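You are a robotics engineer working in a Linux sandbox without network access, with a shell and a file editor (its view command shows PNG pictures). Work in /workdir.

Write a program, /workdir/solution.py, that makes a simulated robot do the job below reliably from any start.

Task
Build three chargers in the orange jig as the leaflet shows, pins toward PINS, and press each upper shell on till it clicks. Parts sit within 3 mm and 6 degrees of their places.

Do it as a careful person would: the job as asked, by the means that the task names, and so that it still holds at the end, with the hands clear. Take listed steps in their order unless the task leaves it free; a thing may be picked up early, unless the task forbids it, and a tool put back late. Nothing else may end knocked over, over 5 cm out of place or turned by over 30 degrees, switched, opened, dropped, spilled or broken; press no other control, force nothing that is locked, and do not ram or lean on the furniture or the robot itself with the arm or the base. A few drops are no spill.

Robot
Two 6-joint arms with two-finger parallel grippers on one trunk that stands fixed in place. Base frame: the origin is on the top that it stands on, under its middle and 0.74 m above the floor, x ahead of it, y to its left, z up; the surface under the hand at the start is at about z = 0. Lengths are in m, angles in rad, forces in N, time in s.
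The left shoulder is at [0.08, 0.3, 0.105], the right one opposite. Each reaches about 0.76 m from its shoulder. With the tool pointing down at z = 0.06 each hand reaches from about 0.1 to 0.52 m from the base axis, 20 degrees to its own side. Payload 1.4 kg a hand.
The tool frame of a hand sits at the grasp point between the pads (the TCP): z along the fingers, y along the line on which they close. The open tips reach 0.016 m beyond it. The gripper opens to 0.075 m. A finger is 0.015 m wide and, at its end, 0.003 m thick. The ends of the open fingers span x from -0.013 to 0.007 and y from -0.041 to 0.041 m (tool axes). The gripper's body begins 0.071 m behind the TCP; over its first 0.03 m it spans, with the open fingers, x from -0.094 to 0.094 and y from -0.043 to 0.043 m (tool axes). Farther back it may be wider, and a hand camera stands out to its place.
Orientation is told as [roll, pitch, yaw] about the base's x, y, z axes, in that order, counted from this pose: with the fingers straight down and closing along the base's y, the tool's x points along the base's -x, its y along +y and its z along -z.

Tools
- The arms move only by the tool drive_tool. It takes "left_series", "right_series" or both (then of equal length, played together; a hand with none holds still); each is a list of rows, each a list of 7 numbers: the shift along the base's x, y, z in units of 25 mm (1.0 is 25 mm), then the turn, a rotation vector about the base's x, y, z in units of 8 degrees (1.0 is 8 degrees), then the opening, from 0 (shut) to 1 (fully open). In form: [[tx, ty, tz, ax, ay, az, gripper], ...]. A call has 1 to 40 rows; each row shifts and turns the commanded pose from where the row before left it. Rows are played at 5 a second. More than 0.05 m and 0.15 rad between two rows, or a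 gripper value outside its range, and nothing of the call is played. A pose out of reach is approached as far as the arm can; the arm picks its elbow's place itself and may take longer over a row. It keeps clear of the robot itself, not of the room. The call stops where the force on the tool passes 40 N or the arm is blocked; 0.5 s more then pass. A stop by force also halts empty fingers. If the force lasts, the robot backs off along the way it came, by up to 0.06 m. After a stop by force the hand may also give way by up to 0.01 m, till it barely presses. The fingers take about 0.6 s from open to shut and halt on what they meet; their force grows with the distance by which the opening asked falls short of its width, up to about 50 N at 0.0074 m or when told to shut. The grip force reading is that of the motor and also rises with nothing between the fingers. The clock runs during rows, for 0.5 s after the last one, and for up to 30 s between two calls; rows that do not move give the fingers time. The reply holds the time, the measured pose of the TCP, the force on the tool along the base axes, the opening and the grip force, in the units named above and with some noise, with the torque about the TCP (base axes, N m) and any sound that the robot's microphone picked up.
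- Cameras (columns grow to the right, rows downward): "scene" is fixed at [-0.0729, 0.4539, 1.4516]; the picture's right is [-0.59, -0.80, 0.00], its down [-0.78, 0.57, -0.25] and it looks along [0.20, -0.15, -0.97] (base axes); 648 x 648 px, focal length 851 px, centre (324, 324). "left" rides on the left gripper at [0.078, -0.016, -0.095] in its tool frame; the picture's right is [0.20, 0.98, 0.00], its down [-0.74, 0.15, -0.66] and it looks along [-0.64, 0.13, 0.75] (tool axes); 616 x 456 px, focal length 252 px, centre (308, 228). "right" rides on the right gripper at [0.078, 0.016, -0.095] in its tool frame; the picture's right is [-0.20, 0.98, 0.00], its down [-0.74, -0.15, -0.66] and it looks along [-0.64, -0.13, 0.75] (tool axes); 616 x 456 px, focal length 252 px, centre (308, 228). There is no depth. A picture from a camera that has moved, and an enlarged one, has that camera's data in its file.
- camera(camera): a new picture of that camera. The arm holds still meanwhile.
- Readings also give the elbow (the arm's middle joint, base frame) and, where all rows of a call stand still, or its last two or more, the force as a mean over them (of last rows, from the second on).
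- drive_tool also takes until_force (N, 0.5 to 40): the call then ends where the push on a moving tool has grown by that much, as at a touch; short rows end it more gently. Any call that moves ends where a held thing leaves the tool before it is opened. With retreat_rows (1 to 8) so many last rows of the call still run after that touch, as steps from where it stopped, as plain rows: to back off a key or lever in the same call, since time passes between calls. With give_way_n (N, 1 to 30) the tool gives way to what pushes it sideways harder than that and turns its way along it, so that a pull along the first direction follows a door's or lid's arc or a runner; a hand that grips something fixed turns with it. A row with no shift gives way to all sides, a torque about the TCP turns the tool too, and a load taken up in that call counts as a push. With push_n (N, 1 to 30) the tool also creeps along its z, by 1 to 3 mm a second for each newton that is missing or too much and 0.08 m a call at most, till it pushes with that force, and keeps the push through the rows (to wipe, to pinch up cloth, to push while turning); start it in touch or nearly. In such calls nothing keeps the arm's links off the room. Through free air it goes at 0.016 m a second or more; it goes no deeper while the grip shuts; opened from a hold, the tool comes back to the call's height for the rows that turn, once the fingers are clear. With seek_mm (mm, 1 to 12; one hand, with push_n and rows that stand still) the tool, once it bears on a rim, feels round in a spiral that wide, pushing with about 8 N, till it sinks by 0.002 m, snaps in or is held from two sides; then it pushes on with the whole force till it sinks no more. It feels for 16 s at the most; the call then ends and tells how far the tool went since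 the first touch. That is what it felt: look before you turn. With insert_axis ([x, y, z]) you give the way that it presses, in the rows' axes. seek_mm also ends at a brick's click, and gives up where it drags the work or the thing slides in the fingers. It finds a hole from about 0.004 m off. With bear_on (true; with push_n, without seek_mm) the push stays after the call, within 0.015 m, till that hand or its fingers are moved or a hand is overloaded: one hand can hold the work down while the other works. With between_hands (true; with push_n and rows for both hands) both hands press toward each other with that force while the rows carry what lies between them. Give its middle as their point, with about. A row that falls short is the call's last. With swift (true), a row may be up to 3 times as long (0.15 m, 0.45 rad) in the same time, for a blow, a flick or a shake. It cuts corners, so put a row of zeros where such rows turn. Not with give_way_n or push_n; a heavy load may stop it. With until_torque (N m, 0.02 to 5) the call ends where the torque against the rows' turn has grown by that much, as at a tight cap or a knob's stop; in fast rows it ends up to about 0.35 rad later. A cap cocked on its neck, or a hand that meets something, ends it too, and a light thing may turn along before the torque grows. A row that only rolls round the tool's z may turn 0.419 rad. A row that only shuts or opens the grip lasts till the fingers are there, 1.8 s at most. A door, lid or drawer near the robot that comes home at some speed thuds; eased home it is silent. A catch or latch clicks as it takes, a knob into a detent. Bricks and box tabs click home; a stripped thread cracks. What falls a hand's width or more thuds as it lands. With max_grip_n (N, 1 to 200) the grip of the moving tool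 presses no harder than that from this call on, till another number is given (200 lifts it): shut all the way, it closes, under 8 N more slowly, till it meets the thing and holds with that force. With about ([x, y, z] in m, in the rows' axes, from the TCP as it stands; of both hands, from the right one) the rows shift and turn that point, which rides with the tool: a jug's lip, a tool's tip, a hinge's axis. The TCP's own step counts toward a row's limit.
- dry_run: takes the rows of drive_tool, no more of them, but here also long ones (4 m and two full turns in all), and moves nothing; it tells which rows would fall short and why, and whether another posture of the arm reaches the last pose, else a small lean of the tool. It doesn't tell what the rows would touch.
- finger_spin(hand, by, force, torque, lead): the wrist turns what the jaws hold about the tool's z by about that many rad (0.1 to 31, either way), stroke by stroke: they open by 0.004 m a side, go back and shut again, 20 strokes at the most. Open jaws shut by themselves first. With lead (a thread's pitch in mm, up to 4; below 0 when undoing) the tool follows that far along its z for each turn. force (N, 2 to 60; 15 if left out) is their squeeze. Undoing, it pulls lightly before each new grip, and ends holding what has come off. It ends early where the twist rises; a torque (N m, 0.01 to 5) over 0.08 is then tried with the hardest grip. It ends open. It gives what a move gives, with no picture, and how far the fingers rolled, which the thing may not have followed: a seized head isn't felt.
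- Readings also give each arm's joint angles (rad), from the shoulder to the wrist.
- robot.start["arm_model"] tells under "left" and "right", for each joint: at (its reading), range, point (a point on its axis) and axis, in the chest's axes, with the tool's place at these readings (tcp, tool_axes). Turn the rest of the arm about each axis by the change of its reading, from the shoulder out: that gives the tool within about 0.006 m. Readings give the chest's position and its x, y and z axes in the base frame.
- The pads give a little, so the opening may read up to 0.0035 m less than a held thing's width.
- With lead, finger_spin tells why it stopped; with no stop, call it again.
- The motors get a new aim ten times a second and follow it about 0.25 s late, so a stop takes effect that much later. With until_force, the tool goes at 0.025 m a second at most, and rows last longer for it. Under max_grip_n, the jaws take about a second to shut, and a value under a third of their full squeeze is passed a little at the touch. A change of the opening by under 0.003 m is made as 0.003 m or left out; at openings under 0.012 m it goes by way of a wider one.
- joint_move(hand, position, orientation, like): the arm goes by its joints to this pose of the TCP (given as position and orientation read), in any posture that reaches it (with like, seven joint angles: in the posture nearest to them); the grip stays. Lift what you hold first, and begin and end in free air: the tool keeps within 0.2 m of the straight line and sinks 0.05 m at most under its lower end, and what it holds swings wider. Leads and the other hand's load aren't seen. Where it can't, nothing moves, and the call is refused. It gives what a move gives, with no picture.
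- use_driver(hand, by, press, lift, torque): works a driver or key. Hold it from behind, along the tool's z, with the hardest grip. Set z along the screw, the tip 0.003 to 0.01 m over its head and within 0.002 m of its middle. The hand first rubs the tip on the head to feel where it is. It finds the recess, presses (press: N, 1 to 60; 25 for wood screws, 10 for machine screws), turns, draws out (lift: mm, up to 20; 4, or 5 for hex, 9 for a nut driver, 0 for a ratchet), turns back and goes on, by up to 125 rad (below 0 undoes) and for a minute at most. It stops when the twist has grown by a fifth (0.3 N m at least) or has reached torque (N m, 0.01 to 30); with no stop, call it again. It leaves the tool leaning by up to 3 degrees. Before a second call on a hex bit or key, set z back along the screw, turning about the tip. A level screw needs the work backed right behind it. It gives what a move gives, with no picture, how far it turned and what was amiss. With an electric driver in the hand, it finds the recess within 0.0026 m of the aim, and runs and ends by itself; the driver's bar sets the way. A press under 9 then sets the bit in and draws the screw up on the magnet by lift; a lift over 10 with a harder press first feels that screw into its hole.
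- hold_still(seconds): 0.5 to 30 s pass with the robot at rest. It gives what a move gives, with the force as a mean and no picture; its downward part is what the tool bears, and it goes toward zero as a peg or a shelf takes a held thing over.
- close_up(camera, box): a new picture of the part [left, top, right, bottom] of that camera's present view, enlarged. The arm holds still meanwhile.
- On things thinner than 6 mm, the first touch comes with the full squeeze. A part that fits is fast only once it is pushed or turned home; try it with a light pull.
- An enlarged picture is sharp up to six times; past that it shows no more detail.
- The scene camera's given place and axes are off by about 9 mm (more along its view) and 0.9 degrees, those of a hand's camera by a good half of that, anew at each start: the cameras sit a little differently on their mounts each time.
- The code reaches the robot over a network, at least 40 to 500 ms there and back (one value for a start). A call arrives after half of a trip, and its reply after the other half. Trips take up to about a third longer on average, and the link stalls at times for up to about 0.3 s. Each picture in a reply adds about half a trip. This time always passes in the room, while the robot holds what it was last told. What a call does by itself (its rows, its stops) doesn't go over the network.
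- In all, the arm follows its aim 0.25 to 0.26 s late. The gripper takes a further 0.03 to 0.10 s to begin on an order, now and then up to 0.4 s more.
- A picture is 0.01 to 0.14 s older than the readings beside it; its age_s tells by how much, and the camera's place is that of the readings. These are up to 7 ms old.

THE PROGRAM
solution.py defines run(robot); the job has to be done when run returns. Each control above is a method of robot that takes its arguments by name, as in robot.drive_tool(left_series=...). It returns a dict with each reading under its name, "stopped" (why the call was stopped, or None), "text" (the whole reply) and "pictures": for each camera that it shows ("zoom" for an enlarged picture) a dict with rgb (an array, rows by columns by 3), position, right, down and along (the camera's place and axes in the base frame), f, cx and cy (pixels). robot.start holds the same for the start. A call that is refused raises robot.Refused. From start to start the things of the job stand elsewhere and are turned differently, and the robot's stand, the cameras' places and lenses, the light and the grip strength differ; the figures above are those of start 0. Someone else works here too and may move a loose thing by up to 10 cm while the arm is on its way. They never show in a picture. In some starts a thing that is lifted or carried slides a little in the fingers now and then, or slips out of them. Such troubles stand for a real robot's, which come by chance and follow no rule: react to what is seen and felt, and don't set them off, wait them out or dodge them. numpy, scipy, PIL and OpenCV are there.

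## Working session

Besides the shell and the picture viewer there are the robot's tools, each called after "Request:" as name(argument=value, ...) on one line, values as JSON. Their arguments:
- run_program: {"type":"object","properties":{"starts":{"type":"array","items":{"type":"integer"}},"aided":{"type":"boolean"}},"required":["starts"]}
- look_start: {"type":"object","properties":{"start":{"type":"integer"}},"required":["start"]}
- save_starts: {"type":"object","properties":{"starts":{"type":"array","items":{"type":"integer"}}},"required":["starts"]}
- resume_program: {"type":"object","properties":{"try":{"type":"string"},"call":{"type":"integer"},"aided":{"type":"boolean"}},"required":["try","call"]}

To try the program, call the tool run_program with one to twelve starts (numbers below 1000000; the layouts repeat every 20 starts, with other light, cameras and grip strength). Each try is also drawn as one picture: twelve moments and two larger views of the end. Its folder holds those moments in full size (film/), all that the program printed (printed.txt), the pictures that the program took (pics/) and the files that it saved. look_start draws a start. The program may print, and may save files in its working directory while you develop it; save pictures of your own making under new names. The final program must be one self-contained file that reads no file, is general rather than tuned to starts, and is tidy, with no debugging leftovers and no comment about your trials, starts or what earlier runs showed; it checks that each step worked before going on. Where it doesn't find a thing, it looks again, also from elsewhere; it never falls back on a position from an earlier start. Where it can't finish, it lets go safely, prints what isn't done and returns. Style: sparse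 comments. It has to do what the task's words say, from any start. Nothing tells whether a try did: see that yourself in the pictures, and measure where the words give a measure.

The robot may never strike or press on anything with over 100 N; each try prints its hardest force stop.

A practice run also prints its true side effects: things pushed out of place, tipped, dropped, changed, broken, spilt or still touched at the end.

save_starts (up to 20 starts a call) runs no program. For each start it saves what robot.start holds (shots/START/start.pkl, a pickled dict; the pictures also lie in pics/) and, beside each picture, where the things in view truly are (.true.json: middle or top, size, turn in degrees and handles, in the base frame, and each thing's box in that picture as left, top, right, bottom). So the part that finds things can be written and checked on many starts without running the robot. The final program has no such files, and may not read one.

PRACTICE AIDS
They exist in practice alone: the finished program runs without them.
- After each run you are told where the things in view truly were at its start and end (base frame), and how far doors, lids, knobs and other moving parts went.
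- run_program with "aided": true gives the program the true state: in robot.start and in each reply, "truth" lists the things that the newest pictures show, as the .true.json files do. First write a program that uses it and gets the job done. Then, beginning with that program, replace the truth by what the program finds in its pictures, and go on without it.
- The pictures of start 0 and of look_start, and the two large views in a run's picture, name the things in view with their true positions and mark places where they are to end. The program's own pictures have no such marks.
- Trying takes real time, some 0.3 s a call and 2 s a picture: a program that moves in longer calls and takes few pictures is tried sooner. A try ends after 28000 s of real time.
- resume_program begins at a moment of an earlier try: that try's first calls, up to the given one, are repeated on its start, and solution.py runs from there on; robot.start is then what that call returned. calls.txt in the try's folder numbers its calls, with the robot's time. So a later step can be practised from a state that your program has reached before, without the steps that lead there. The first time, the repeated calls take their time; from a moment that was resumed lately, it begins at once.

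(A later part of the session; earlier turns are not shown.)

```bash
cd /workdir && ls && wc -l src/*.py && cat build.sh && cat x6.py
```

```text
build.sh
c10.py
c2.py
c3.py
c4.py
c5.py
c6.py
c7.py
c8.py
c9.py
c_jig.py
c_jig2.py
c_lo.py
c_small.py
calib.py
crop.py
dbg.py
dev.py
disc.py
ed.py
held.py
kin.py
lib.py
mont.py
old
ov.py
p9.py
pics
probe_lib.py
res.py
res2.py
runs
shots
solution.py
spot.py
src
src_024
start0
tmp
vis.py
x1.py
x2.py
x3.py
x4.py
x5.py
x6.py
  137 src/a_geometry.py
  126 src/b_things.py
  270 src/c_vision.py
  274 src/d_arm.py
  537 src/e_job.py
 1344 total
#!/bin/bash
cd /workdir; cat src/[a-e]_*.py > lib.py
if [ "$1" = final ]; then cp lib.py solution.py; else cat lib.py dbg.py $1 > solution.py; fi
python -m pyflakes lib.py 2>/dev/null; python -c "import lib"; wc -l lib.py

import random as _rnd
_R = _rnd.Random(); _DROP = {}; _plan = {}
def _ins(s, arm, bay):
    k = arm.held.kind.name
    _plan.setdefault(k, _R.randrange(3))
    _plan[k] -= 1
    if _plan[k] == -1: _DROP["on"] = True
_wrap(Station, "insert", before=_ins)
_play = Arm.play
def _play2(s, path, opening=None, **o):
    if not _DROP.pop("on", False): return _play(s, path, opening, **o)
    path = np.clip(path, s.chain.low + 0.01, s.chain.high - 0.01)
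    rows = s.rows(path); n = len(rows)
    k = _R.randrange(int(0.62 * n), n) if _R.random() < 0.75 else _R.randrange(4, n)
    rows = [list(r) for r in (rows + [[0] * 7])[:k + 2]]
    for r in rows[k:]: r[6] = min(1, (s.span + 30) / 75)
    s.opening = rows[-1][6] * 75
    for first in range(0, len(rows), 40): s.take(s.robot.drive_tool(**{s.name + "_series": rows[first:first + 40]}))
    s.aim = s.q + s.sag
    T = s.chain.forward(s.aim)[0]
    s.take(s.robot.joint_move(hand=s.name, position=(T[:3, 3] / 1000).tolist(), orientation=Rot.from_matrix((T @ inv(FINGERS_DOWN))[:3, :3]).as_euler("xyz").tolist(), like=np.insert(s.aim, 2, 0).tolist()))
    _log("DROPPED", s.held.kind.name, k, n, s.held.at[:3, 3])
    raise Trouble("test drop")
Arm.play = _play2
def _hunted(s, r, part): _log("HUNTED", part in s.loose, part.fallen, part.at[:3, 3], twist(part.at)[3:])
_wrap(Station, "hunt", _hunted)
_fill = Station.fill
def _fill2(s, kind):
    try: _fill(s, kind)
    except Trouble as t:
        _log("FAILED", t)
        for p in [p for p in s.loose if p.kind is kind and p.fallen]: s.loose.remove(p)
Station.fill = _fill2
_hunt = Station.hunt
def _hunt2(s, part):
    s._hunts = getattr(s, "_hunts", {}); n = s._hunts[part] = s._hunts.get(part, 0) + 1
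    if n <= 4: _hunt(s, part)
    if part not in s.loose: s._gone = getattr(s, "_gone", []) + [part.kind]
Station.hunt = _hunt2
Station.lacking = lambda s, kind: sum(p.kind is kind for p in s.parts()) + getattr(s, "_gone", []).count(kind) < 3
```

```bash
cd /workdir && cat src/a_geometry.py src/b_things.py
```

```text
"""Builds three chargers in the jig, steering each part by the hand's camera.

Lengths are in mm and poses are 4 x 4 matrices. A part's frame has its origin under its middle and x toward PINS.
"""
import itertools
from dataclasses import dataclass

import cv2
import numpy as np
from scipy.optimize import linear_sum_assignment
from scipy.spatial import ConvexHull
from scipy.spatial.transform import Rotation as Rot


class Trouble(Exception):
    """A step didn't work out."""


class Replan(Exception):
    """A part lies otherwise than was planned for."""


# ---------------------------------------------------------------- geometry

def pose(p=(0, 0, 0), turn=(0, 0, 0)):
    T = np.eye(4)
    T[:3, :3] = cv2.Rodrigues(np.array(turn, float))[0]
    T[:3, 3] = p
    return T


def flat(x, y, z, yaw=0):
    return pose((x, y, z), (0, 0, yaw))


def frame(metres, axes):
    return pose(np.array(metres) * 1000, Rot.from_matrix(np.transpose(axes)).as_rotvec())


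def inv(T):
    M = np.eye(4)
    M[:3, :3] = T[:3, :3].T
    M[:3, 3] = -T[:3, :3].T @ T[:3, 3]
    return M


def put(T, pts):
    return np.asarray(pts, float) @ T[:3, :3].T + T[:3, 3]


def twist(T):
    return np.r_[T[:3, 3], Rot.from_matrix(T[:3, :3]).as_rotvec()]


def shift_between(A, B):
    """The shift and the turn, along the base's axes, that take A to B."""
    return np.r_[B[:3, 3] - A[:3, 3], twist(B @ inv(A))[3:]]


def raised(T, height):
    return flat(0, 0, height) @ T


def yaw_of(T):
    return float(np.arctan2(T[1, 0] - T[0, 1], T[0, 0] + T[1, 1]))


def apart(A, B):
    return float(np.linalg.norm((A - B)[:2, 3]))


def unit(v):
    return v / (np.linalg.norm(v, axis=-1, keepdims=True) + 1e-12)


def box(xs, ys, zs):
    return list(itertools.product(xs, ys, zs))


def span(half, step):
    return step * np.arange(-(half // step), half // step + 1)


def slopes(f, size):
    """The derivatives of f at zero, one column for each of its numbers."""
    return np.column_stack([(f(1e-4 * d) - f(-1e-4 * d)) / 2e-4 for d in np.eye(size)])


class Solid:
    """A convex piece with its rough colours; `bevel` is how far its top and bottom edges are broken."""

    def __init__(self, pts, top, side=None, bevel=(0, 0), track=True):
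        pts = np.array(pts, float)
        hull = ConvexHull(pts)
        self.pts = pts[hull.vertices]
        self.planes = hull.equations[np.unique(hull.equations.round(4) + 0.0, axis=0, return_index=True)[1]]
        self.top, self.side = np.array(top), np.array(side or top)
        on = np.abs(self.pts @ self.planes[:, :3].T + self.planes[:, 3]) < 0.01
        self.edges = []
        for a, b in itertools.combinations(range(len(self.planes)), 2):
            ends = self.pts[on[:, a] & on[:, b]]
            lean = self.planes[a, 2] + self.planes[b, 2]
            if len(ends) == 2 and (lean > 0.9 if track == "top" else track):
                broken = bevel[0] if lean > 0.9 else bevel[1] if lean < -0.9 else 0
                self.edges.append(np.r_[ends[0], ends[1], self.planes[a, :3], self.planes[b, :3], broken])

    def shade(self, upward):
        return self.side + np.clip(upward, 0, 1)[:, None] * (self.top - self.side)


class Shape:
    def __init__(self, solids):
        self.solids = solids
        self.pts = np.vstack([s.pts for s in solids])
        self.edges = np.array([e for s in solids for e in s.edges])
        self.centre = (self.pts.min(0) + self.pts.max(0)) / 2
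        self.size = np.ptp(self.pts, axis=0)
        self.balls = np.array([np.r_[s.pts.mean(0), np.linalg.norm(s.pts - s.pts.mean(0), axis=1).max()]
                               for s in solids])

    def cast(self, eye, rays, up):
        """Depth and colour of what each unit ray hits first."""
        depth, colour = np.full(len(rays), np.inf), np.zeros((len(rays), 3))
        to = self.balls[:, :3] - eye
        near = (to ** 2).sum(1) - np.maximum(rays @ to.T, 0) ** 2 < self.balls[:, 3] ** 2
        for k in np.flatnonzero(near.any(0)):
            solid, i = self.solids[k], np.flatnonzero(near[:, k])
            slope = rays[i] @ solid.planes[:, :3].T
            slope[np.abs(slope) < 1e-9] = 1e-9
            t = -(solid.planes[:, :3] @ eye + solid.planes[:, 3]) / slope
            enter = np.where(slope < 0, t, -np.inf)
            first = enter.max(1)
            hit = (first < np.where(slope > 0, t, np.inf).min(1)) & (first > 0) & (first < depth[i])
            depth[i[hit]], colour[i[hit]] = first[hit], solid.shade(solid.planes[enter.argmax(1)[hit], :3] @ up)
        return depth, colour


# ---------------------------------------------------------------- the things

GROUND, DARK, WHITE, GREY = (48, 78, 66), (45, 44, 43), (215, 215, 210), (125, 125, 122)
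MAT, TRAY = (45, 120, 78), (50, 55, 65)
TRAY_FLOOR, JIG_TOP, BAYS = 4, 12, (78, 0, -78)
FINGERTIP = 16
FINGERS_DOWN = pose(turn=(0, np.pi, 0))


def ring(u, v, radius):
    return [(u + radius * np.cos(a), v + radius * np.sin(a)) for a in (np.arange(10) + 0.5) * np.pi / 5]


def upright(outline, heights):
    return [(x, y, z) for x, y in outline for z in heights]


def jig_shape():
    solids = [Solid(box((-72, 77.8), (-117.9, 117.9), (-JIG_TOP, 0)), (200, 100, 50), (120, 60, 30), (1, 1))]
    post = [(0, 0), (4, 0), (4, 15.8), (1.6, 15.8), (0, 12.8)]
    for bay, sx, sy in box(BAYS, (-1, 1), (-1, 1)):
        for pts in ([(sx * x, bay + sy * (23.5 + u), z) for u, z in post for x in (40, 60)],
                    [(sx * (56 + u), bay + sy * y, z) for u, z in post for y in (16.5, 23.5)]):
            solids.append(Solid(pts, (40, 40, 42), (25, 25, 27)))
    return Shape(solids)


def lower_shape():
    wall, height = (WHITE, GREY, (0.2, 0.2)), (0, 10)
    solids = [Solid(box((-36, 36), (-16, 16), (2, 2.1)), (185, 185, 182), GREY, track=False),
              Solid(box((-53.5, 53.5), (-21.3, 21.3), (0, 2)), GREY, track=False)]
    for s in (-1, 1):
        solids += [Solid(box((-55.6, 55.6), (s * 21.3, s * 23.15), height), *wall),
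                   Solid(box((s * 53.2, s * 55.6), (-21.3, 21.3), height), *wall),
                   Solid(box((40.3, 53.2), (s * 16.2, s * 21.3), height), WHITE, GREY, track="top"),
                   Solid(box((-53.2, -40.3), (s * 10, s * 21.3), height), WHITE, GREY, track="top"),
                   Solid(box((s * 38.8, s * 40.3), (-21.3, 21.3), (0, 7.8)), WHITE, GREY, track=False)]
    return Shape(solids)


def board_shape():
    blue, metal = (40, 110, 210), (165, 170, 185)
    cans = [(-31.15, 9.75, 15, 3.45, (30, 120, 105)), (26.6, -2.35, 17.6, 3.3, (60, 50, 65)),
            (20.4, -12.85, 17.8, 3.3, (60, 50, 65))]
    marked = [(box((-38, 38), (-20, 20), (0, 1.6)), (205, 190, 125), (90, 85, 50)),
              (box((-15.3, -0.65), (-11.25, 5.05), (14.8, 15.8)), DARK),
              (box((-12.9, -2.5), (-8.4, 2.3), (15.8, 16)), (240, 230, 110)),
              (box((12.6, 18.8), (-4.75, 4.75), (1.6, 4.9)), DARK),
              (box((-10, -3.6), (11.6, 16.3), (1.6, 4.9)), DARK)]
    marked += [(upright(ring(x, y, 1.03 * r), (z - 0.05, z)), metal) for x, y, z, r, _ in cans]
    plain = [(box((-16.3, 0), (-12, 5.8), (1.6, 14.8)), (110, 110, 55)), (box((-20, 4), (-10.7, 4.7), (1.6, 4)), DARK),
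             (box((-11, 2.5), (-17.3, -14.5), (1.6, 9.5)), blue), (box((-32.5, -26.5), (-1, 2), (1.6, 9)), blue),
             (upright(ring(15.1, 9.7, 2.3), (1.6, 10.7)), (60, 70, 80))]
    plain += [(upright(ring(x, y, r + 1.4), (1.6, z - 0.05)), colour) for x, y, z, r, colour in cans]
    return Shape([Solid(*piece, track="top") for piece in marked] + [Solid(*piece, track=False) for piece in plain])


def pin_shape():
    solids = [Solid(box((-5.8, 5.8), (-16, 16), (0, 20)), (125, 125, 132), (80, 78, 78), (0.5, 1.2))]
    for s in (-1, 1):
        solids += [Solid(box((-4, 2.07), (s * 7.43, s * 11.54), (20, 20.2)), (130, 95, 30)),
                   Solid([(x, y, z) for y, z in ring(s * 9.5, 12, 1.7) for x in (5.8, 24.5)], (135, 135, 135))]
    return Shape(solids)


def port_shape():
    return Shape([Solid(box((-5.8, 5.8), (-9, 9), (0, 19.9)), (55, 105, 185), (28, 58, 120), (0.5, 1.2)),
                  Solid(box((-8.3, -5.8), (-6.94, 6.94), (7.9, 13.5)), (130, 135, 150), (20, 20, 20), track=False),
                  Solid(box((-8.35, -8), (-5.8, 5.8), (9.7, 13.5)), (135, 135, 135), track=False)])


def shield_shape():
    legs = [Solid(box((-11.85, 11.85), (s * 18.6, s * 19.85), (0, 15.5)), GROUND, track=False) for s in (-1, 1)]
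    return Shape([Solid(box((-11.85, 11.85), (-19.85, 19.85), (15.5, 17)), (140, 140, 140), GROUND, track="top")] + legs)


def upper_shape():
    arrow = upright([(-43, 0), (-32.3, 8.9), (-32.3, -8.9)], (17, 17.05))
    return Shape([Solid(box((-55.55, 55.55), (-23.05, 23.05), (0, 17)), WHITE, GREY, (0.3, 0)),
                  Solid(arrow, (50, 95, 195), track="top")])


def finger_shape(opening):
    levels = [(FINGERTIP, (7, -4.8), (0, 2.95)), (-9, (6.5, -26.5), (0.5, 7.4)), (-48, (6.8, -59.4), (3.2, 22.9))]
    solids = [Solid(box((-60, 12), (-opening / 2 - 28, opening / 2 + 28), (-100, -48)), DARK, track=False)]
    for s in (-1, 1):
        cuts = [box(xs, [s * (opening / 2 + y) for y in ys], [z]) for z, xs, ys in levels]
        solids += [Solid(cuts[0] + cuts[1], DARK), Solid(cuts[1] + cuts[2], DARK)]
    return Shape(solids)


@dataclass(eq=False)
class Kind:
    name: str
    shape: Shape
    seat: tuple     # its origin in the lower shell's frame
    entry: float    # how far over its seat it meets its guides
    drop: float     # how far over its seat it may be let go
    tips: tuple     # where the fingertips go
    width: float
    unlike: float   # how much a picture of it may differ from its rough colours
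    tint: tuple = (1, 0, 0)

    @property
    def weights(self):
        """How much an error in each of the six ways counts over its seat."""
        return np.array([1, 1, 0.5, 25, 25, max(25, self.shape.size[0] / 2)]) / 0.7


LOWER = Kind("lower shell", lower_shape(), (0, 0, 0), 15.8, 5, (0, 0, 2), 46.3, 0.26)
BOARD = Kind("board", board_shape(), (0, 0, 3.5), 6.5, 3.2, (-7, -3, 11.6), 17.8, 0.34)
PIN = Kind("pin block", pin_shape(), (46.6, 0, 2), 8, 4, (-1, 0, 10), 32, 0.21)
PORT = Kind("port block", port_shape(), (-46.6, 0, 2), 8, 4, (-1, 0, 10), 18, 0.28, (-0.5, -0.5, 1))
SHIELD = Kind("heat shield", shield_shape(), (-7.2, 0, 5.1), 5, 2.6, (0, 0, 7.5), 40, 0.18)
UPPER = Kind("upper shell", upper_shape(), (0, 0, 10.7), 5.1, 4.4, (0, 0, 3), 46.1, 0.2)
STEPS = (LOWER, BOARD, PIN, PORT, SHIELD, UPPER)


@dataclass(eq=False)
class Thing:
    shape: Shape
    at: np.ndarray
    kind: Kind = None
    fallen: bool = False
```

```bash
cd /workdir && cat src/c_vision.py
```

```text
# ---------------------------------------------------------------- vision

def tone(rgb):
    return np.log(np.maximum(rgb, 0) + 20.0)


def greenish(rgb):
    return (rgb[..., 1] > 1.35 * rgb[..., 0] + 3) & (rgb[..., 1] > 1.15 * rgb[..., 2])


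@dataclass
class Fit:
    at: np.ndarray
    doubt: np.ndarray   # covariance of a shift and turn in the thing's own frame
    share: float        # of the expected edge points, how many were found
    count: int

    @property
    def evidence(self):
        return (self.share - 0.5) * self.count


class View:
    """A picture, the camera's pose, and the things that are expected in it."""

    def __init__(self, raw, camera=None, things=()):
        self.smooth = cv2.GaussianBlur(np.asarray(raw["rgb"], np.float32), (0, 0), 0.7)
        self.f = raw["f"]
        self.centre = np.array([raw["cx"], raw["cy"]]) - 0.5
        self.size = np.array(self.smooth.shape[1::-1])
        self.told = frame(raw["position"], [raw["right"], raw["down"], raw["along"]])
        self.camera = self.told if camera is None else camera
        self.things = list(things)
        self.gradients = {}

    def project(self, pts):
        pts = put(inv(self.camera), pts)
        return self.f * pts[..., :2] / np.maximum(pts[..., 2:], 1e-3) + self.centre

    def rays(self, uv):
        rays = np.concatenate([(uv - self.centre) / self.f, np.ones(uv.shape[:-1] + (1,))], -1)
        return unit(rays) @ self.camera[:3, :3].T

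    def onto(self, uv, height):
        """Where pixels lie on a level plane."""
        rays, eye = self.rays(uv), self.camera[:3, 3]
        return eye + rays * (height - eye[2]) / np.minimum(rays[..., 2:], -0.05)

    def scale(self, at):
        return self.f / np.linalg.norm((at - self.camera)[:3, 3])

    def inside(self, uv, margin=0):
        return ((uv >= margin) & (uv <= self.size - 1 - margin)).all(-1)

    def sample(self, uv):
        return cv2.remap(self.smooth, uv.astype(np.float32), None, cv2.INTER_LINEAR, borderMode=cv2.BORDER_REPLICATE)

    def colours(self, pts):
        """The colours at points, and which of them are in the picture."""
        uv = self.project(pts)
        return self.sample(uv.reshape(-1, uv.shape[-2], 2)).reshape(pts.shape), self.inside(uv)

    def trace(self, things, uv):
        """Depth, colour and the number of the thing that each pixel should show."""
        rays = self.rays(uv)
        depth, owner = np.full(len(rays), 1e4), np.full(len(rays), -1)
        colour = np.tile(np.array(GROUND, float), (len(rays), 1))
        for k, thing in enumerate(things):
            d, c = thing.shape.cast(put(inv(thing.at), self.camera[:3, 3]), rays @ thing.at[:3, :3], thing.at[2, :3])
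            hit = d < depth
            depth[hit], colour[hit], owner[hit] = d[hit], c[hit], k
        return depth, colour, owner

    def unlikeness(self, thing, at):
        """How much the picture differs from a thing's colours at a pose; more than one if it is mostly hidden."""
        uv = self.project(put(at, thing.shape.pts))
        blur = 1.3 * self.scale(at) * 40 / np.ptp(uv, axis=0)
        uv = np.dstack(np.meshgrid(*np.linspace(uv.min(0), uv.max(0), 40).T))
        whole = self.trace([Thing(thing.shape, at)], uv.reshape(-1, 2))[2] == 0
        _, colour, owner = self.trace(self.with_thing(thing, at), uv.reshape(-1, 2))
        seen = self.inside(uv) & (owner == 0).reshape(40, 40)
        if seen.sum() <= 0.4 * whole.sum():
            return 2
        soft = lambda rgb: cv2.GaussianBlur(rgb * seen[..., None], (0, 0), blur[0], sigmaY=blur[1])[seen]
        weight = soft(np.ones((40, 40, 3)))
        error = tone(soft(self.sample(uv)) / weight) - tone(soft(colour.reshape(40, 40, 3)) / weight)
        red, green, blue = error.mean(0)
        return np.linalg.norm([error.std(0).mean(), 0.25 * (green + 0.2), 0.2 * (red - blue)])

    def with_thing(self, thing, at):
        return [Thing(thing.shape, at)] + [t for t in self.things if t is not thing]

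    def edge_points(self, shape, at, gap):
        """Points along the edges that face the camera, their normals in the picture, and their edges' numbers."""
        eye = put(inv(at), self.camera[:3, 3])
        a, b, n1, n2, bevel = np.split(shape.edges, [3, 6, 9, 12], axis=1)
        f1, f2 = ((eye - a) * n1).sum(1), ((eye - a) * n2).sum(1)
        reach = np.linalg.norm(np.cross(unit(b - a), eye - a), axis=1)
        ahead = inv(self.camera) @ at
        seen = (np.maximum(f1, f2) > 0) & (put(ahead, a)[:, 2] > 10) & (put(ahead, b)[:, 2] > 10)
        # A broken edge shows at its outer line against the background, else at its lower line.
        inward = np.where(np.minimum(f1, f2) > 0.05 * reach, n1[:, 2] > n2[:, 2], np.abs(f1) > np.abs(f2))
        shift = -bevel * np.where(inward[:, None], n1, n2)
        a, b = (a + shift)[seen], (b + shift)[seen]
        along = self.project(put(at, b)) - self.project(put(at, a))
        count = ((np.linalg.norm(along, axis=1) - 2) // gap).clip(0, 150).astype(int)
        edge = np.repeat(np.arange(len(a)), count)
        t = (np.arange(len(edge)) - np.repeat(np.cumsum(count) - count, count) + 0.7) / (count[edge] + 0.4)
        pts = a[edge] + t[:, None] * (b - a)[edge]
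        keep = self.inside(self.project(put(at, pts)), 4)
        return pts[keep], unit(along[edge])[keep] @ [[0, 1], [-1, 0]], edge[keep]

    def edges(self, thing, at, gap=None):
        """The edge points of a thing that would show at this pose, with the step in tone across each."""
        gap = gap or np.clip(thing.shape.size.max() * self.scale(at) / 10, 3, 6)
        pts, normal, edge = self.edge_points(thing.shape, at, gap)
        uv, far = self.project(put(at, pts)), np.linalg.norm(put(at, pts) - self.camera[:3, 3], axis=1)
        aside = 1.2 + 0.5 * self.f / far[:, None]
        sides = np.vstack([uv - aside * normal, uv + aside * normal])
        depth, colour, owner = self.trace(self.with_thing(thing, at), sides)
        depth, colour, owner = depth.reshape(2, -1), colour.reshape(2, -1, 3), owner.reshape(2, -1)
        slack = 1.5 + 4 * aside[:, 0] * far / self.f
        mine = ((owner == 0) & (np.abs(depth - far) < slack)).any(0) & (depth.min(0) > far - slack)
        step = tone(colour[1]) - tone(colour[0])
        keep = mine & (np.linalg.norm(step, axis=1) > 0.3)
        return pts[keep], normal[keep], step[keep], edge[keep]

    def hits(self, uv, normal, step, reach):
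        """The offsets along each normal at which the expected step peaks, and their quality from 0 to 1."""
        offsets = np.arange(-reach - 1.5, reach + 1.6, 0.5)
        line = uv[:, None] + offsets[:, None] * normal[:, None]
        along = (normal @ [[0, 1], [-1, 0]])[:, None]
        colour = sum(self.sample(line + s * along) for s in (-2.2, -0.7, 0.7, 2.2)) / 4
        before, after = colour[:, :-4], colour[:, 4:]
        change, way = (after - before) / ((before + after) / 2 + 20), unit(step)[:, None]
        strength = (change * way).sum(2)
        strength = np.minimum(strength, 2 * strength - 0.5 * np.linalg.norm(change, axis=2))
        slope = ((after - before) * way).sum(2)
        left, mid, right = slope[:, :-2], slope[:, 1:-1], slope[:, 2:]
        peak = (mid > left) & (mid >= right) & (mid > 3)
        quality = np.where(peak, strength[:, 1:-1] / (0.12 + 0.2 * np.linalg.norm(step, axis=1)[:, None]), 0).clip(0)
        at = offsets[3:-3] + 0.25 * (left - right) / np.where(peak, left - 2 * mid + right, -1)
        best = np.argsort(-quality, axis=1)[:, :3]
        quality = np.take_along_axis(quality, best, 1)
        quality = quality / np.maximum(quality[:, :1], 1)
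        return np.take_along_axis(at, best, 1), np.where(quality > 0.15, quality, 0)

    def fit(self, thing, at, slack, reaches=(7, 4, 2)):
        """Moves a thing from `at` till its edges lie on those pictured; `slack` is its doubt in each of six ways."""
        x, prior = np.zeros(6), np.diag(1 / np.square(slack))
        for reach in reaches:
            T = at @ pose(x[:3], x[3:])
            pts, normal, step, edge = self.edges(thing, T)
            if len(pts) < 6:
                return Fit(at, np.linalg.inv(prior), 0, 0)
            offsets, quality = self.hits(self.project(put(T, pts)), normal, step, reach)
            J = slopes(lambda d: (self.project(put(T @ pose(d[:3], d[3:]), pts)) * normal).sum(1), 6)
            # The errors along one edge are alike, so a long edge counts for less than its points.
            worth = np.minimum(1, (4 / np.bincount(edge)[edge]) ** 0.5)
            for blur in np.geomspace(0.6 * reach, max(0.6, 0.2 * reach), 7):
                like = quality * np.exp(-0.5 * (offsets / blur) ** 2)
                miss = (like * offsets).sum(1) / (like.sum(1) + 1e-9)
                weight = worth * like.sum(1) / (like.sum(1) + 0.15) / blur ** 2
                H = prior + J.T @ (J * weight[:, None])
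                change = np.linalg.solve(H, J.T @ (weight * miss) - prior @ x)
                x, offsets = x + change, offsets - (J @ change)[:, None]
        found = np.minimum(1, 2 * (quality * (np.abs(offsets) < 1.2)).max(1))
        return Fit(at @ pose(x[:3], x[3:]), np.linalg.inv(H), float(found.mean()), len(pts))

    def scores(self, thing, at, poses, blur):
        """How well the edges that show at one pose fit the picture under each of many poses near it."""
        if blur not in self.gradients:
            soft = tone(cv2.GaussianBlur(self.smooth, (0, 0), blur))
            self.gradients[blur] = np.dstack([cv2.Sobel(soft, cv2.CV_32F, *d) for d in ((1, 0), (0, 1))]) * blur / 3
        pts, normal, step, _ = self.edges(thing, at, gap=3 * blur)
        size = np.linalg.norm(step, axis=1, keepdims=True)
        probe = (normal[:, :, None] * unit(step)[:, None]).reshape(-1, 6) / (0.12 + 0.2 * size)
        scores = []
        for some in np.array_split(poses, len(poses) // 1000 + 1):
            uv = self.project(pts @ some[:, :3, :3].transpose(0, 2, 1) + some[:, None, :3, 3])
            ok = self.inside(uv)
            column, row = np.rint(uv * ok[..., None]).astype(int).transpose(2, 0, 1)
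            seen = np.einsum("nkc,kc->nk", self.gradients[blur][row, column], probe.astype(np.float32))
            scores.append((np.tanh(seen) * ok).sum(1) / (len(pts) + 5))
        return np.concatenate(scores)

    def best_fit(self, thing, groups, slack, blur, most=3):
        """Fits a thing from the likeliest of many poses, which come in groups of similar ones."""
        ranked = []
        for poses in groups:
            scores = self.scores(thing, poses[len(poses) // 2], poses, blur)
            ranked.append((scores.max(), poses[scores.argmax()]))
        ranked.sort(key=lambda entry: -entry[0])
        fits = [self.fit(thing, at, slack, (2.5 * blur, 4, 2)) for _, at in ranked[:most]]
        return max(fits, key=lambda fit: fit.evidence)

    def search(self, thing, at, slack, spread, headings=(0,)):
        """Finds a thing that lies within `spread` of a pose and within 15 degrees of one of the headings."""
        blur = float(np.clip(round(2 * self.scale(at)) / 2, 1, 4))
        step = 1.5 * blur / self.scale(at)
        shifts = np.array([flat(x, y, 0) for x, y, _ in box(span(spread, step), span(spread, step), [0])]) - np.eye(4)
        turns = span(0.27, min(0.13, 3 * step / thing.shape.size.max()))
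        groups = [np.concatenate([at @ flat(0, 0, 0, h + turn) + shifts for turn in turns]) for h in headings]
        return self.best_fit(thing, groups, slack, blur, most=4)

    def sweep(self, thing, heading=0):
        """Finds a big thing from a camera whose own pose is far off."""
        steps = span(0.24, 0.015)
        swings = np.array([self.camera @ pose(turn=s) @ inv(self.camera) for s in box(steps, steps, [0])])
        ray = (thing.at - self.camera)[:3, 3]
        groups = [np.concatenate([swings @ pose(far * ray) @ thing.at @ flat(0, 0, 0, heading + yaw)
                                  for yaw in span(0.11, 0.035)]) for far in (-0.06, 0, 0.06)]
        return self.best_fit(thing, groups, (20, 20, 20, 0.1, 0.1, 0.1), blur=3)

    def on_level(self, thing, height):
        """Fits a thing that stands level at a known height, which pins down how far off it is."""
        top = thing.shape.centre * [1, 1, 2]
        middle = self.onto(self.project(put(thing.at, top)), height + top[2])
        at = flat(*middle, yaw_of(thing.at)) @ pose(-top)
        return self.fit(thing, at, (1.5, 1, 0.1, 0.003, 0.003, 0.02), (5, 3, 2))

    def patches(self, kind):
        """Poses of the patches that stand out in a kind's tint and have about its size."""
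        bright = tone(self.smooth) @ np.array(kind.tint, np.float32)
        length, breadth, height = kind.shape.size
        eye, found = self.camera[:3, 3], []
        for level in np.linspace(np.median(bright), bright.max(), 12)[1:-1]:
            for outline in cv2.findContours((bright > level).astype(np.uint8), cv2.RETR_LIST, cv2.CHAIN_APPROX_SIMPLE)[0]:
                if cv2.contourArea(outline) < 20:
                    continue
                pts = self.onto(outline[:, 0].astype(float), TRAY_FLOOR + 0.6 * height)
                (x, y), sides, _ = cv2.minAreaRect(pts[:, :2].astype(np.float32))
                slant = np.hypot(x - eye[0], y - eye[1]) / eye[2]
                extra = np.sort(sides) - np.sort([length, breadth])
                fits = (extra < 8 + height * slant).all() and max(sides) > 0.8 * max(length, breadth) and extra[0] > -22
                if fits and slant < 1.8 and all(apart(flat(x, y, 0), other) > 5 for other in found):
                    found.append(flat(x, y, TRAY_FLOOR))
        return found


    def strays(self, thing, spread):
        """Pixels near a thing's last pose that show its colours rather than those of the known things, best first."""
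        steps, size = span(spread, 1.5), np.sort(thing.shape.size)[1]
        x, y = np.meshgrid(thing.at[0, 3] + steps, thing.at[1, 3] + steps)
        uv = self.project(np.dstack([x, y, np.full_like(x, 20)]))
        seen, uv = tone(self.sample(uv)).reshape(-1, 3), uv.reshape(-1, 2)
        off = lambda colours: np.min([np.linalg.norm(seen - tone(np.array(c)), axis=1) for c in colours], 0).clip(0, 0.9)
        _, expected, owner = self.trace(self.things, uv)
        gain = np.where(owner < 0, off([MAT, TRAY]), off([expected])) - off(thing.shape.solids[0].shade(span(1, 0.25)))
        gain = cv2.GaussianBlur((gain.clip(-0.1) * self.inside(uv)).reshape(x.shape), (0, 0), size / 5).ravel()
        for _ in range(3):
            k = gain.argmax()
            if gain[k] > 0.05:
                yield uv[k]
            gain[np.hypot(x - x.flat[k], y - y.flat[k]).ravel() < size] = 0

    def tumbled(self, thing, pixel, heights):
        """Fits a thing whose middle shows near a pixel, however it has turned since its last pose."""
        shape, longest = thing.shape, thing.shape.size.max()
        step = np.clip(longest / 12, 2, 5)
        steps, fine = span(0.25 * longest, step), min(0.25, 3 * step / longest)
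        middles = np.array([self.onto(pixel, z) + (x, y, 0) for x, y, z in box(steps, steps, heights)])
        shifts = np.array([pose(middle) for middle in middles]) - np.eye(4)
        turned = lambda turn: pose(turn=turn) @ pose(turn=twist(thing.at)[3:]) @ pose(-shape.centre)
        tweaks = np.array(box(*[span(0.2, fine) if fine < 0.2 else (-0.125, 0.125)] * 3))
        turns = [t for t in box(*[span(2.1, 0.5)] * 3) if np.linalg.norm(t) < (1.2 if longest > 60 else 2.2)]
        groups = (np.concatenate([turned(turn + tweak) + shifts for tweak in tweaks]) for turn in turns)
        blur = round(step * self.scale(pose(middles[0])) / 1.5)
        return self.best_fit(thing, groups, (5, 5, 5, 0.15, 0.15, 0.15), blur, most=20)
```

```bash
cd /workdir && cat src/d_arm.py
```

```text
# ---------------------------------------------------------------- the arms

class Chain:
    """An arm's kinematics, from the model that the robot gives at the start."""

    JOINTS = [0, 1, 3, 4, 5, 6]

    def __init__(self, model, chest):
        self.rest = np.array(model["at"])[self.JOINTS]
        self.low, self.high = np.array(model["range"])[self.JOINTS].T
        self.points = put(chest, np.array(model["point"])[self.JOINTS] * 1000)
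        self.axes = unit(np.array(model["axis"])[self.JOINTS]) @ chest[:3, :3].T
        self.tool = chest @ frame(model["tcp"], model["tool_axes"])

    def forward(self, q):
        """The tool's pose, and how each joint shifts and turns it."""
        T, spots = np.eye(4), []
        for point, axis, angle in zip(self.points, self.axes, q - self.rest):
            spots.append((put(T, point), T[:3, :3] @ axis))
            step = pose(turn=axis * angle)
            step[:3, 3] = point - step[:3, :3] @ point
            T = T @ step
        T = T @ self.tool
        points, axes = np.array(spots).transpose(1, 0, 2)
        return T, np.vstack([np.cross(axes, T[:3, 3] - points).T, axes.T])

    def solve(self, goal, q, offset=0):
        """Joint angles for a tool pose, and by how much they miss it; the joints truly stand `offset` further."""
        weight = np.array([1, 1, 1, 200, 200, 200])
        for _ in range(25):
            T, J = self.forward(q + offset)
            miss = shift_between(T, goal) * weight
            if np.linalg.norm(miss) < 0.01:
                break
            J = J * weight[:, None]
            step = np.linalg.solve(J.T @ J + 30 * np.eye(6), J.T @ miss)
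            q = np.clip(q + step / max(1, 2.5 * np.abs(step).max()), self.low, self.high)
        return q, np.linalg.norm(miss)


class Arm:
    """Moves a hand to true poses, learning how its readings err and how its joints trail their aim."""

    # Errors of the readings: the base's shift, the tool's shift, the joints' offsets, the joints' play.
    DOUBT = np.r_[12, 12, 1.5, 2, 2, 2, 0.025, 0.015, 0.02, 0.04, 0.04, 0.04, 0.003, 0.002, 0.002, 0.003, 0.003, 0.003]
    FRICTION = np.array([4, 11, 7, 5, 6, 6]) / 1000
    SCATTER = np.array([1.3, 2.8, 3.2, 2.8, 2, 2]) / 1000
    TRAVEL, SQUEEZE = 80, 32

    def __init__(self, robot, name):
        self.robot, self.name = robot, name
        start = robot.start
        self.chain = Chain(start["arm_model"][name], frame(start["chest position"], start["chest axes"]))
        self.base = self.chain.points[0] * [1, 1, 0]
        self.error, self.doubt = np.zeros(18), np.diag(self.DOUBT ** 2)
        self.sag = self.sag_aloft = np.zeros(6)
        self.friction = self.FRICTION
        self.q = self.q_seen = self.chain.rest
        self.held = self.grip = self.origin = self.span = None
        self.clicked, self.clear = False, {}
        self.take(start)
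        self.aim, self.opening = self.q, min(self.width, 75)
        self.mount = inv(self.read) @ View(start["pictures"][name]).told

    def take(self, reply):
        self.reply = reply
        turn = Rot.from_euler("xyz", reply[self.name + "_orientation"]).as_rotvec()
        self.read = pose(np.array(reply[self.name + "_position"]) * 1000, turn) @ FINGERS_DOWN
        self.q = self.chain.solve(self.read, np.array(reply[self.name + "_joint angles"])[Chain.JOINTS])[0]
        self.width = reply[self.name + "_width"] * 1000
        self.clicked |= any(line.startswith("heard") and ("snap" in line or "click" in line)
                            for line in reply.get("text", "").splitlines())
        if self.held:
            self.held.at = self.tool() @ self.grip

    def holds(self):
        return self.held is not None and -4 < self.width - self.span < 2

    def tool(self, change=0):
        e = self.error + change
        return pose(e[:3]) @ self.chain.forward(self.q + e[6:12] + e[12:])[0] @ pose(e[3:6])

    def joints_for(self, goal, near=None):
        e = self.error
        if near is None:
            near = np.array([-self.bearing(goal), 0.5, 1.3, 1.3, np.pi / 2, 0])
        return self.chain.solve(pose(-e[:3]) @ goal @ pose(-e[3:6]), near, e[6:12] + e[12:])

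    def bearing(self, T):
        return np.arctan2(T[1, 3] - self.base[1], T[0, 3] - self.base[0])

    def reaches(self, goal):
        """Whether the hand gets to a pose with some room to spare, and to travel height over it."""
        outward = np.array([np.cos(self.bearing(goal)), np.sin(self.bearing(goal)), 0])
        inner, aloft = pose(-12 * outward) @ goal, raised(goal, self.TRAVEL - goal[2, 3])
        for T in (pose(15 * outward) @ goal, inner, aloft):
            q, miss = self.joints_for(T)
            if miss > 0.5 or (np.minimum(q - self.chain.low, self.chain.high - q) < 0.06).any():
                return False
        if apart(goal, pose(self.base)) > 290 and goal[0, 3] > 210:
            return True
        key = np.rint(goal[:3] * [10, 10, 10, 0.2]).astype(int).tobytes()
        if key not in self.clear:
            path = self.line(aloft, 120) + [self.joints_for(inner)[0]]
            reply = self.robot.dry_run(**{self.name + "_series": self.rows(path, split=False)})
            self.clear[key] = "robot's body" not in reply["text"]
        return self.clear[key]

    def learn(self, thing_at, fit, ways=slice(6)):
        """Corrects the readings by a thing of known pose that was fitted from the present camera pose."""
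        in_tool = inv(self.tool()) @ fit.at
        miss = lambda change: twist(inv(self.tool(change) @ in_tool) @ thing_at)[ways]
        noise = (fit.doubt + np.diag([0.1, 0.1, 0.1, 0.001, 0.001, 0.001]) ** 2)[ways, ways]
        change = np.zeros(18)
        for _ in range(2):
            H = slopes(lambda d: miss(change + d), 18)
            gain = self.doubt @ H.T @ np.linalg.inv(H @ self.doubt @ H.T + noise)
            change = gain @ (H @ change - miss(change))
        self.error, self.doubt = self.error + change, self.doubt - gain @ H @ self.doubt

    def picture(self, focus=None):
        """A view through the hand's camera, enlarged on the points given."""
        kept = np.r_[np.ones(12), 0.8 * np.exp(-np.abs(self.q - self.q_seen).max() / 0.2) * np.ones(6)]
        self.error, self.q_seen = kept * self.error, self.q
        self.doubt = self.doubt * np.outer(kept, kept) + np.diag((1.0002 - kept ** 2) * self.DOUBT ** 2)
        if focus is None:
            raw = self.robot.camera(camera=self.name)["pictures"][self.name]
        else:
            whole = View(self.robot.start["pictures"][self.name], self.tool() @ self.mount)
            uv = whole.project(focus)
            half = whole.size / 2 * np.clip(((np.ptp(uv, axis=0) + 30) / whole.size).max(), 0.4, 1)
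            middle = np.clip((uv.min(0) + uv.max(0)) / 2, half, whole.size - half)
            corners = [int(round(v)) for v in np.r_[middle - half, middle + half]]
            raw = self.robot.close_up(camera=self.name, box=corners)["pictures"]["zoom"]
        return View(raw, self.tool() @ self.mount, [Thing(finger_shape(self.width), self.tool())])

    def calibrate(self):
        """Finds how the camera sits on the hand from the outline of the fingers; tells whether they showed well."""
        for opening, shift in ((75, 6), (30, 1), (75, 0.5)):
            self.open(opening)
            view = self.picture(put(self.tool(), box((7, -20), (-48, 48), (FINGERTIP, -25))))
            fingers = view.things[0]
            steps = span(2.5 * shift, 1.5)
            shifts = box(steps, steps, [0])
            groups = [np.array([pose(view.camera[:3, :3] @ np.add(s, (0, 0, z))) @ fingers.at for s in shifts])
                      for z in span(2 * shift, 3)]
            fit = view.best_fit(fingers, groups, [shift] * 3 + [0.004] * 3, blur=3)
            if fit.share < 0.65:
                return False
            self.mount = inv(fit.at) @ view.camera
        return True

    def rows(self, path, split=True):
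        """The rows that take the aim through joint angles."""
        rows, last = [], self.chain.forward(self.aim)[0]
        for q in path:
            T = self.chain.forward(q)[0]
            step = shift_between(last, T)
            parts = 1 + split * int(max(np.linalg.norm(step[:3]) / 45, np.linalg.norm(step[3:]) / 0.14))
            rows += [np.r_[step[:3] / 25 / parts, np.degrees(step[3:]) / 8 / parts, self.opening / 75].tolist()] * parts
            last = T
        return rows

    def play(self, path, opening=None, **options):
        """Drives the aim through joint angles and then sets the fingers."""
        path = np.clip(path, self.chain.low + 0.01, self.chain.high - 0.01)
        rows = self.rows(path)
        self.aim, self.opening = path[-1], self.opening if opening is None else opening
        rows.append([0] * 6 + [self.opening / 75])
        short = False
        for first in range(0, len(rows), 40):
            self.take(self.robot.drive_tool(**{self.name + "_series": rows[first:first + 40]}, **options))
            short |= "out of reach" in self.reply["text"]
            if self.reply["stopped"]:
                self.aim = self.q
                raise Trouble(f"the {self.name} arm {self.reply['stopped']}")
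        if short:
            self.aim = self.q + self.sag
            if np.linalg.norm(shift_between(self.read, self.chain.forward(path[-1])[0])) > 25:
                raise Trouble(f"the {self.name} arm fell short")

    def reach_for(self, q, joints=True, via=(), free=True):
        """Moves the chosen joints to q, aiming beyond it by their friction."""
        start = self.q
        way = np.sign(q - (via[-1] if len(via) else start)) * joints
        aim = np.where(joints, q + self.sag + way * self.friction, start + self.sag)
        self.play([v + self.sag for v in via] + [aim])
        if free:
            short = np.clip((q - self.q) * joints, -0.015, 0.015)
            self.sag = np.clip(self.sag + 0.35 * short, -0.04, 0.04)
            self.friction = np.clip(self.friction + 0.1 * way * short, 0.4 * self.FRICTION, 2.5 * self.FRICTION)

    def line(self, goal, speed, start=None):
        """Joint angles on the way to a pose, swinging round the arm's base; `speed` is in mm a row."""
        q = self.q if start is None else start
        ends = [self.chain.forward(j)[0] for j in (q, self.joints_for(goal)[0])]
        bearings = [self.bearing(T) for T in ends]
        A, B = [flat(0, 0, 0, -b) @ pose(-self.base) @ T for b, T in zip(bearings, ends)]
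        step, swing = shift_between(A, B), bearings[1] - bearings[0]
        yaws = [yaw_of(T @ FINGERS_DOWN) for T in (A, B)]
        lean = twist(inv(flat(0, 0, 0, -yaws[0]) @ A) @ flat(0, 0, 0, -yaws[1]) @ B)[3:]
        length = np.linalg.norm(np.r_[step[:3], swing * max(A[0, 3], B[0, 3]), 250 * np.diff(yaws), 250 * lean])
        path = []
        for t in np.linspace(0, 1, int(1.3 * length / speed) + 2)[1:]:
            t = t - 0.6 * np.sin(2 * np.pi * t) / (2 * np.pi)
            T = flat(0, 0, 0, t * (yaws[1] - yaws[0])) @ A @ pose(turn=t * lean)
            T[:3, 3] = A[:3, 3] + t * step[:3]
            q = self.chain.solve(flat(*self.base, bearings[0] + t * swing) @ T, q)[0]
            path.append(q)
        return path

    def go(self, goal, speed=6, free=True):
        path = self.line(goal, speed)
        self.reach_for(path[-1], via=path[:-1], free=free)

    def travel(self, goal):
        """Goes up to travel height, across, and down to the goal."""
        path = [self.q]
        if self.tool()[2, 3] < self.TRAVEL - 5:
            path += self.line(raised(self.tool(), self.TRAVEL - self.tool()[2, 3]), 14)
        path += self.line(raised(goal, max(0, self.TRAVEL - goal[2, 3])), 28, path[-1])
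        if goal[2, 3] < self.TRAVEL:
            path += self.line(goal, 12, path[-1])
        self.reach_for(path[-1], via=path[1:-1])
        self.sag_aloft = self.sag

    def miss(self, goal, point):
        return shift_between(self.tool() @ point, goal @ point)

    def nudge(self, goal, point, weights, free=True):
        """A small step toward a pose, by those joints that promise the least error at `point` of the tool."""
        if np.linalg.norm(self.miss(goal, point) * [1, 1, 1, 100, 100, 100]) > 20:
            return self.go(goal, free=free)
        T, J = self.chain.forward(self.q)
        J[:3] += np.cross(J[3:].T, T[:3, :3] @ point[:3, 3]).T
        J, miss = J * np.array(weights)[:, None], self.miss(goal, point) * weights
        options = []
        for joints in np.array(list(itertools.product((False, True), repeat=6)))[1:]:
            step = np.linalg.lstsq(J * joints, miss, rcond=None)[0]
            scatter = np.square(J * joints * self.SCATTER).sum()
            options.append((np.square(J @ step - miss).sum() + scatter, step, joints))
        _, step, joints = min(options, key=lambda option: option[0])
        self.reach_for(self.q + step, joints, free=free)

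    def settle(self, goal, point, weights, tries=6, free=True):
        """Nudges till the weighted error is under one."""
        for _ in range(tries):
            if np.linalg.norm(self.miss(goal, point) * weights) < 1:
                break
            self.nudge(goal, point, weights, free)

    def creep(self, goal, point, weights):
        """Goes down to a pose in short steps, each corrected sideways, unless something holds the hand up."""
        depth = max(0, -self.miss(goal, point)[2])
        for height in np.linspace(depth, 0, int(depth / 3.2) + 2)[1:]:
            self.nudge(raised(goal, height), point, weights * [1, 1, 2, 2, 2, 1], free=False)
            if self.miss(raised(goal, height), point)[2] < -6:
                break

    def press(self, force):
        """Pushes down, harder step by step, till it clicks or the push reaches `force`, and lifts off."""
        top = self.chain.forward(self.aim)[0]
        below = lambda depth: self.chain.solve(raised(top, -depth), self.aim)[0]
        for depth in range(20, 100, 6):
            self.play([below(depth)] * 3)
            if self.clicked or self.reply[self.name + "_force"][2] > force:
                break
        self.play([below(d) for d in np.linspace(depth, -12, 8)])

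    def open(self, opening):
        if abs(opening - self.opening) > 1:
            self.play([self.q + self.sag], opening, max_grip_n=self.SQUEEZE)
```

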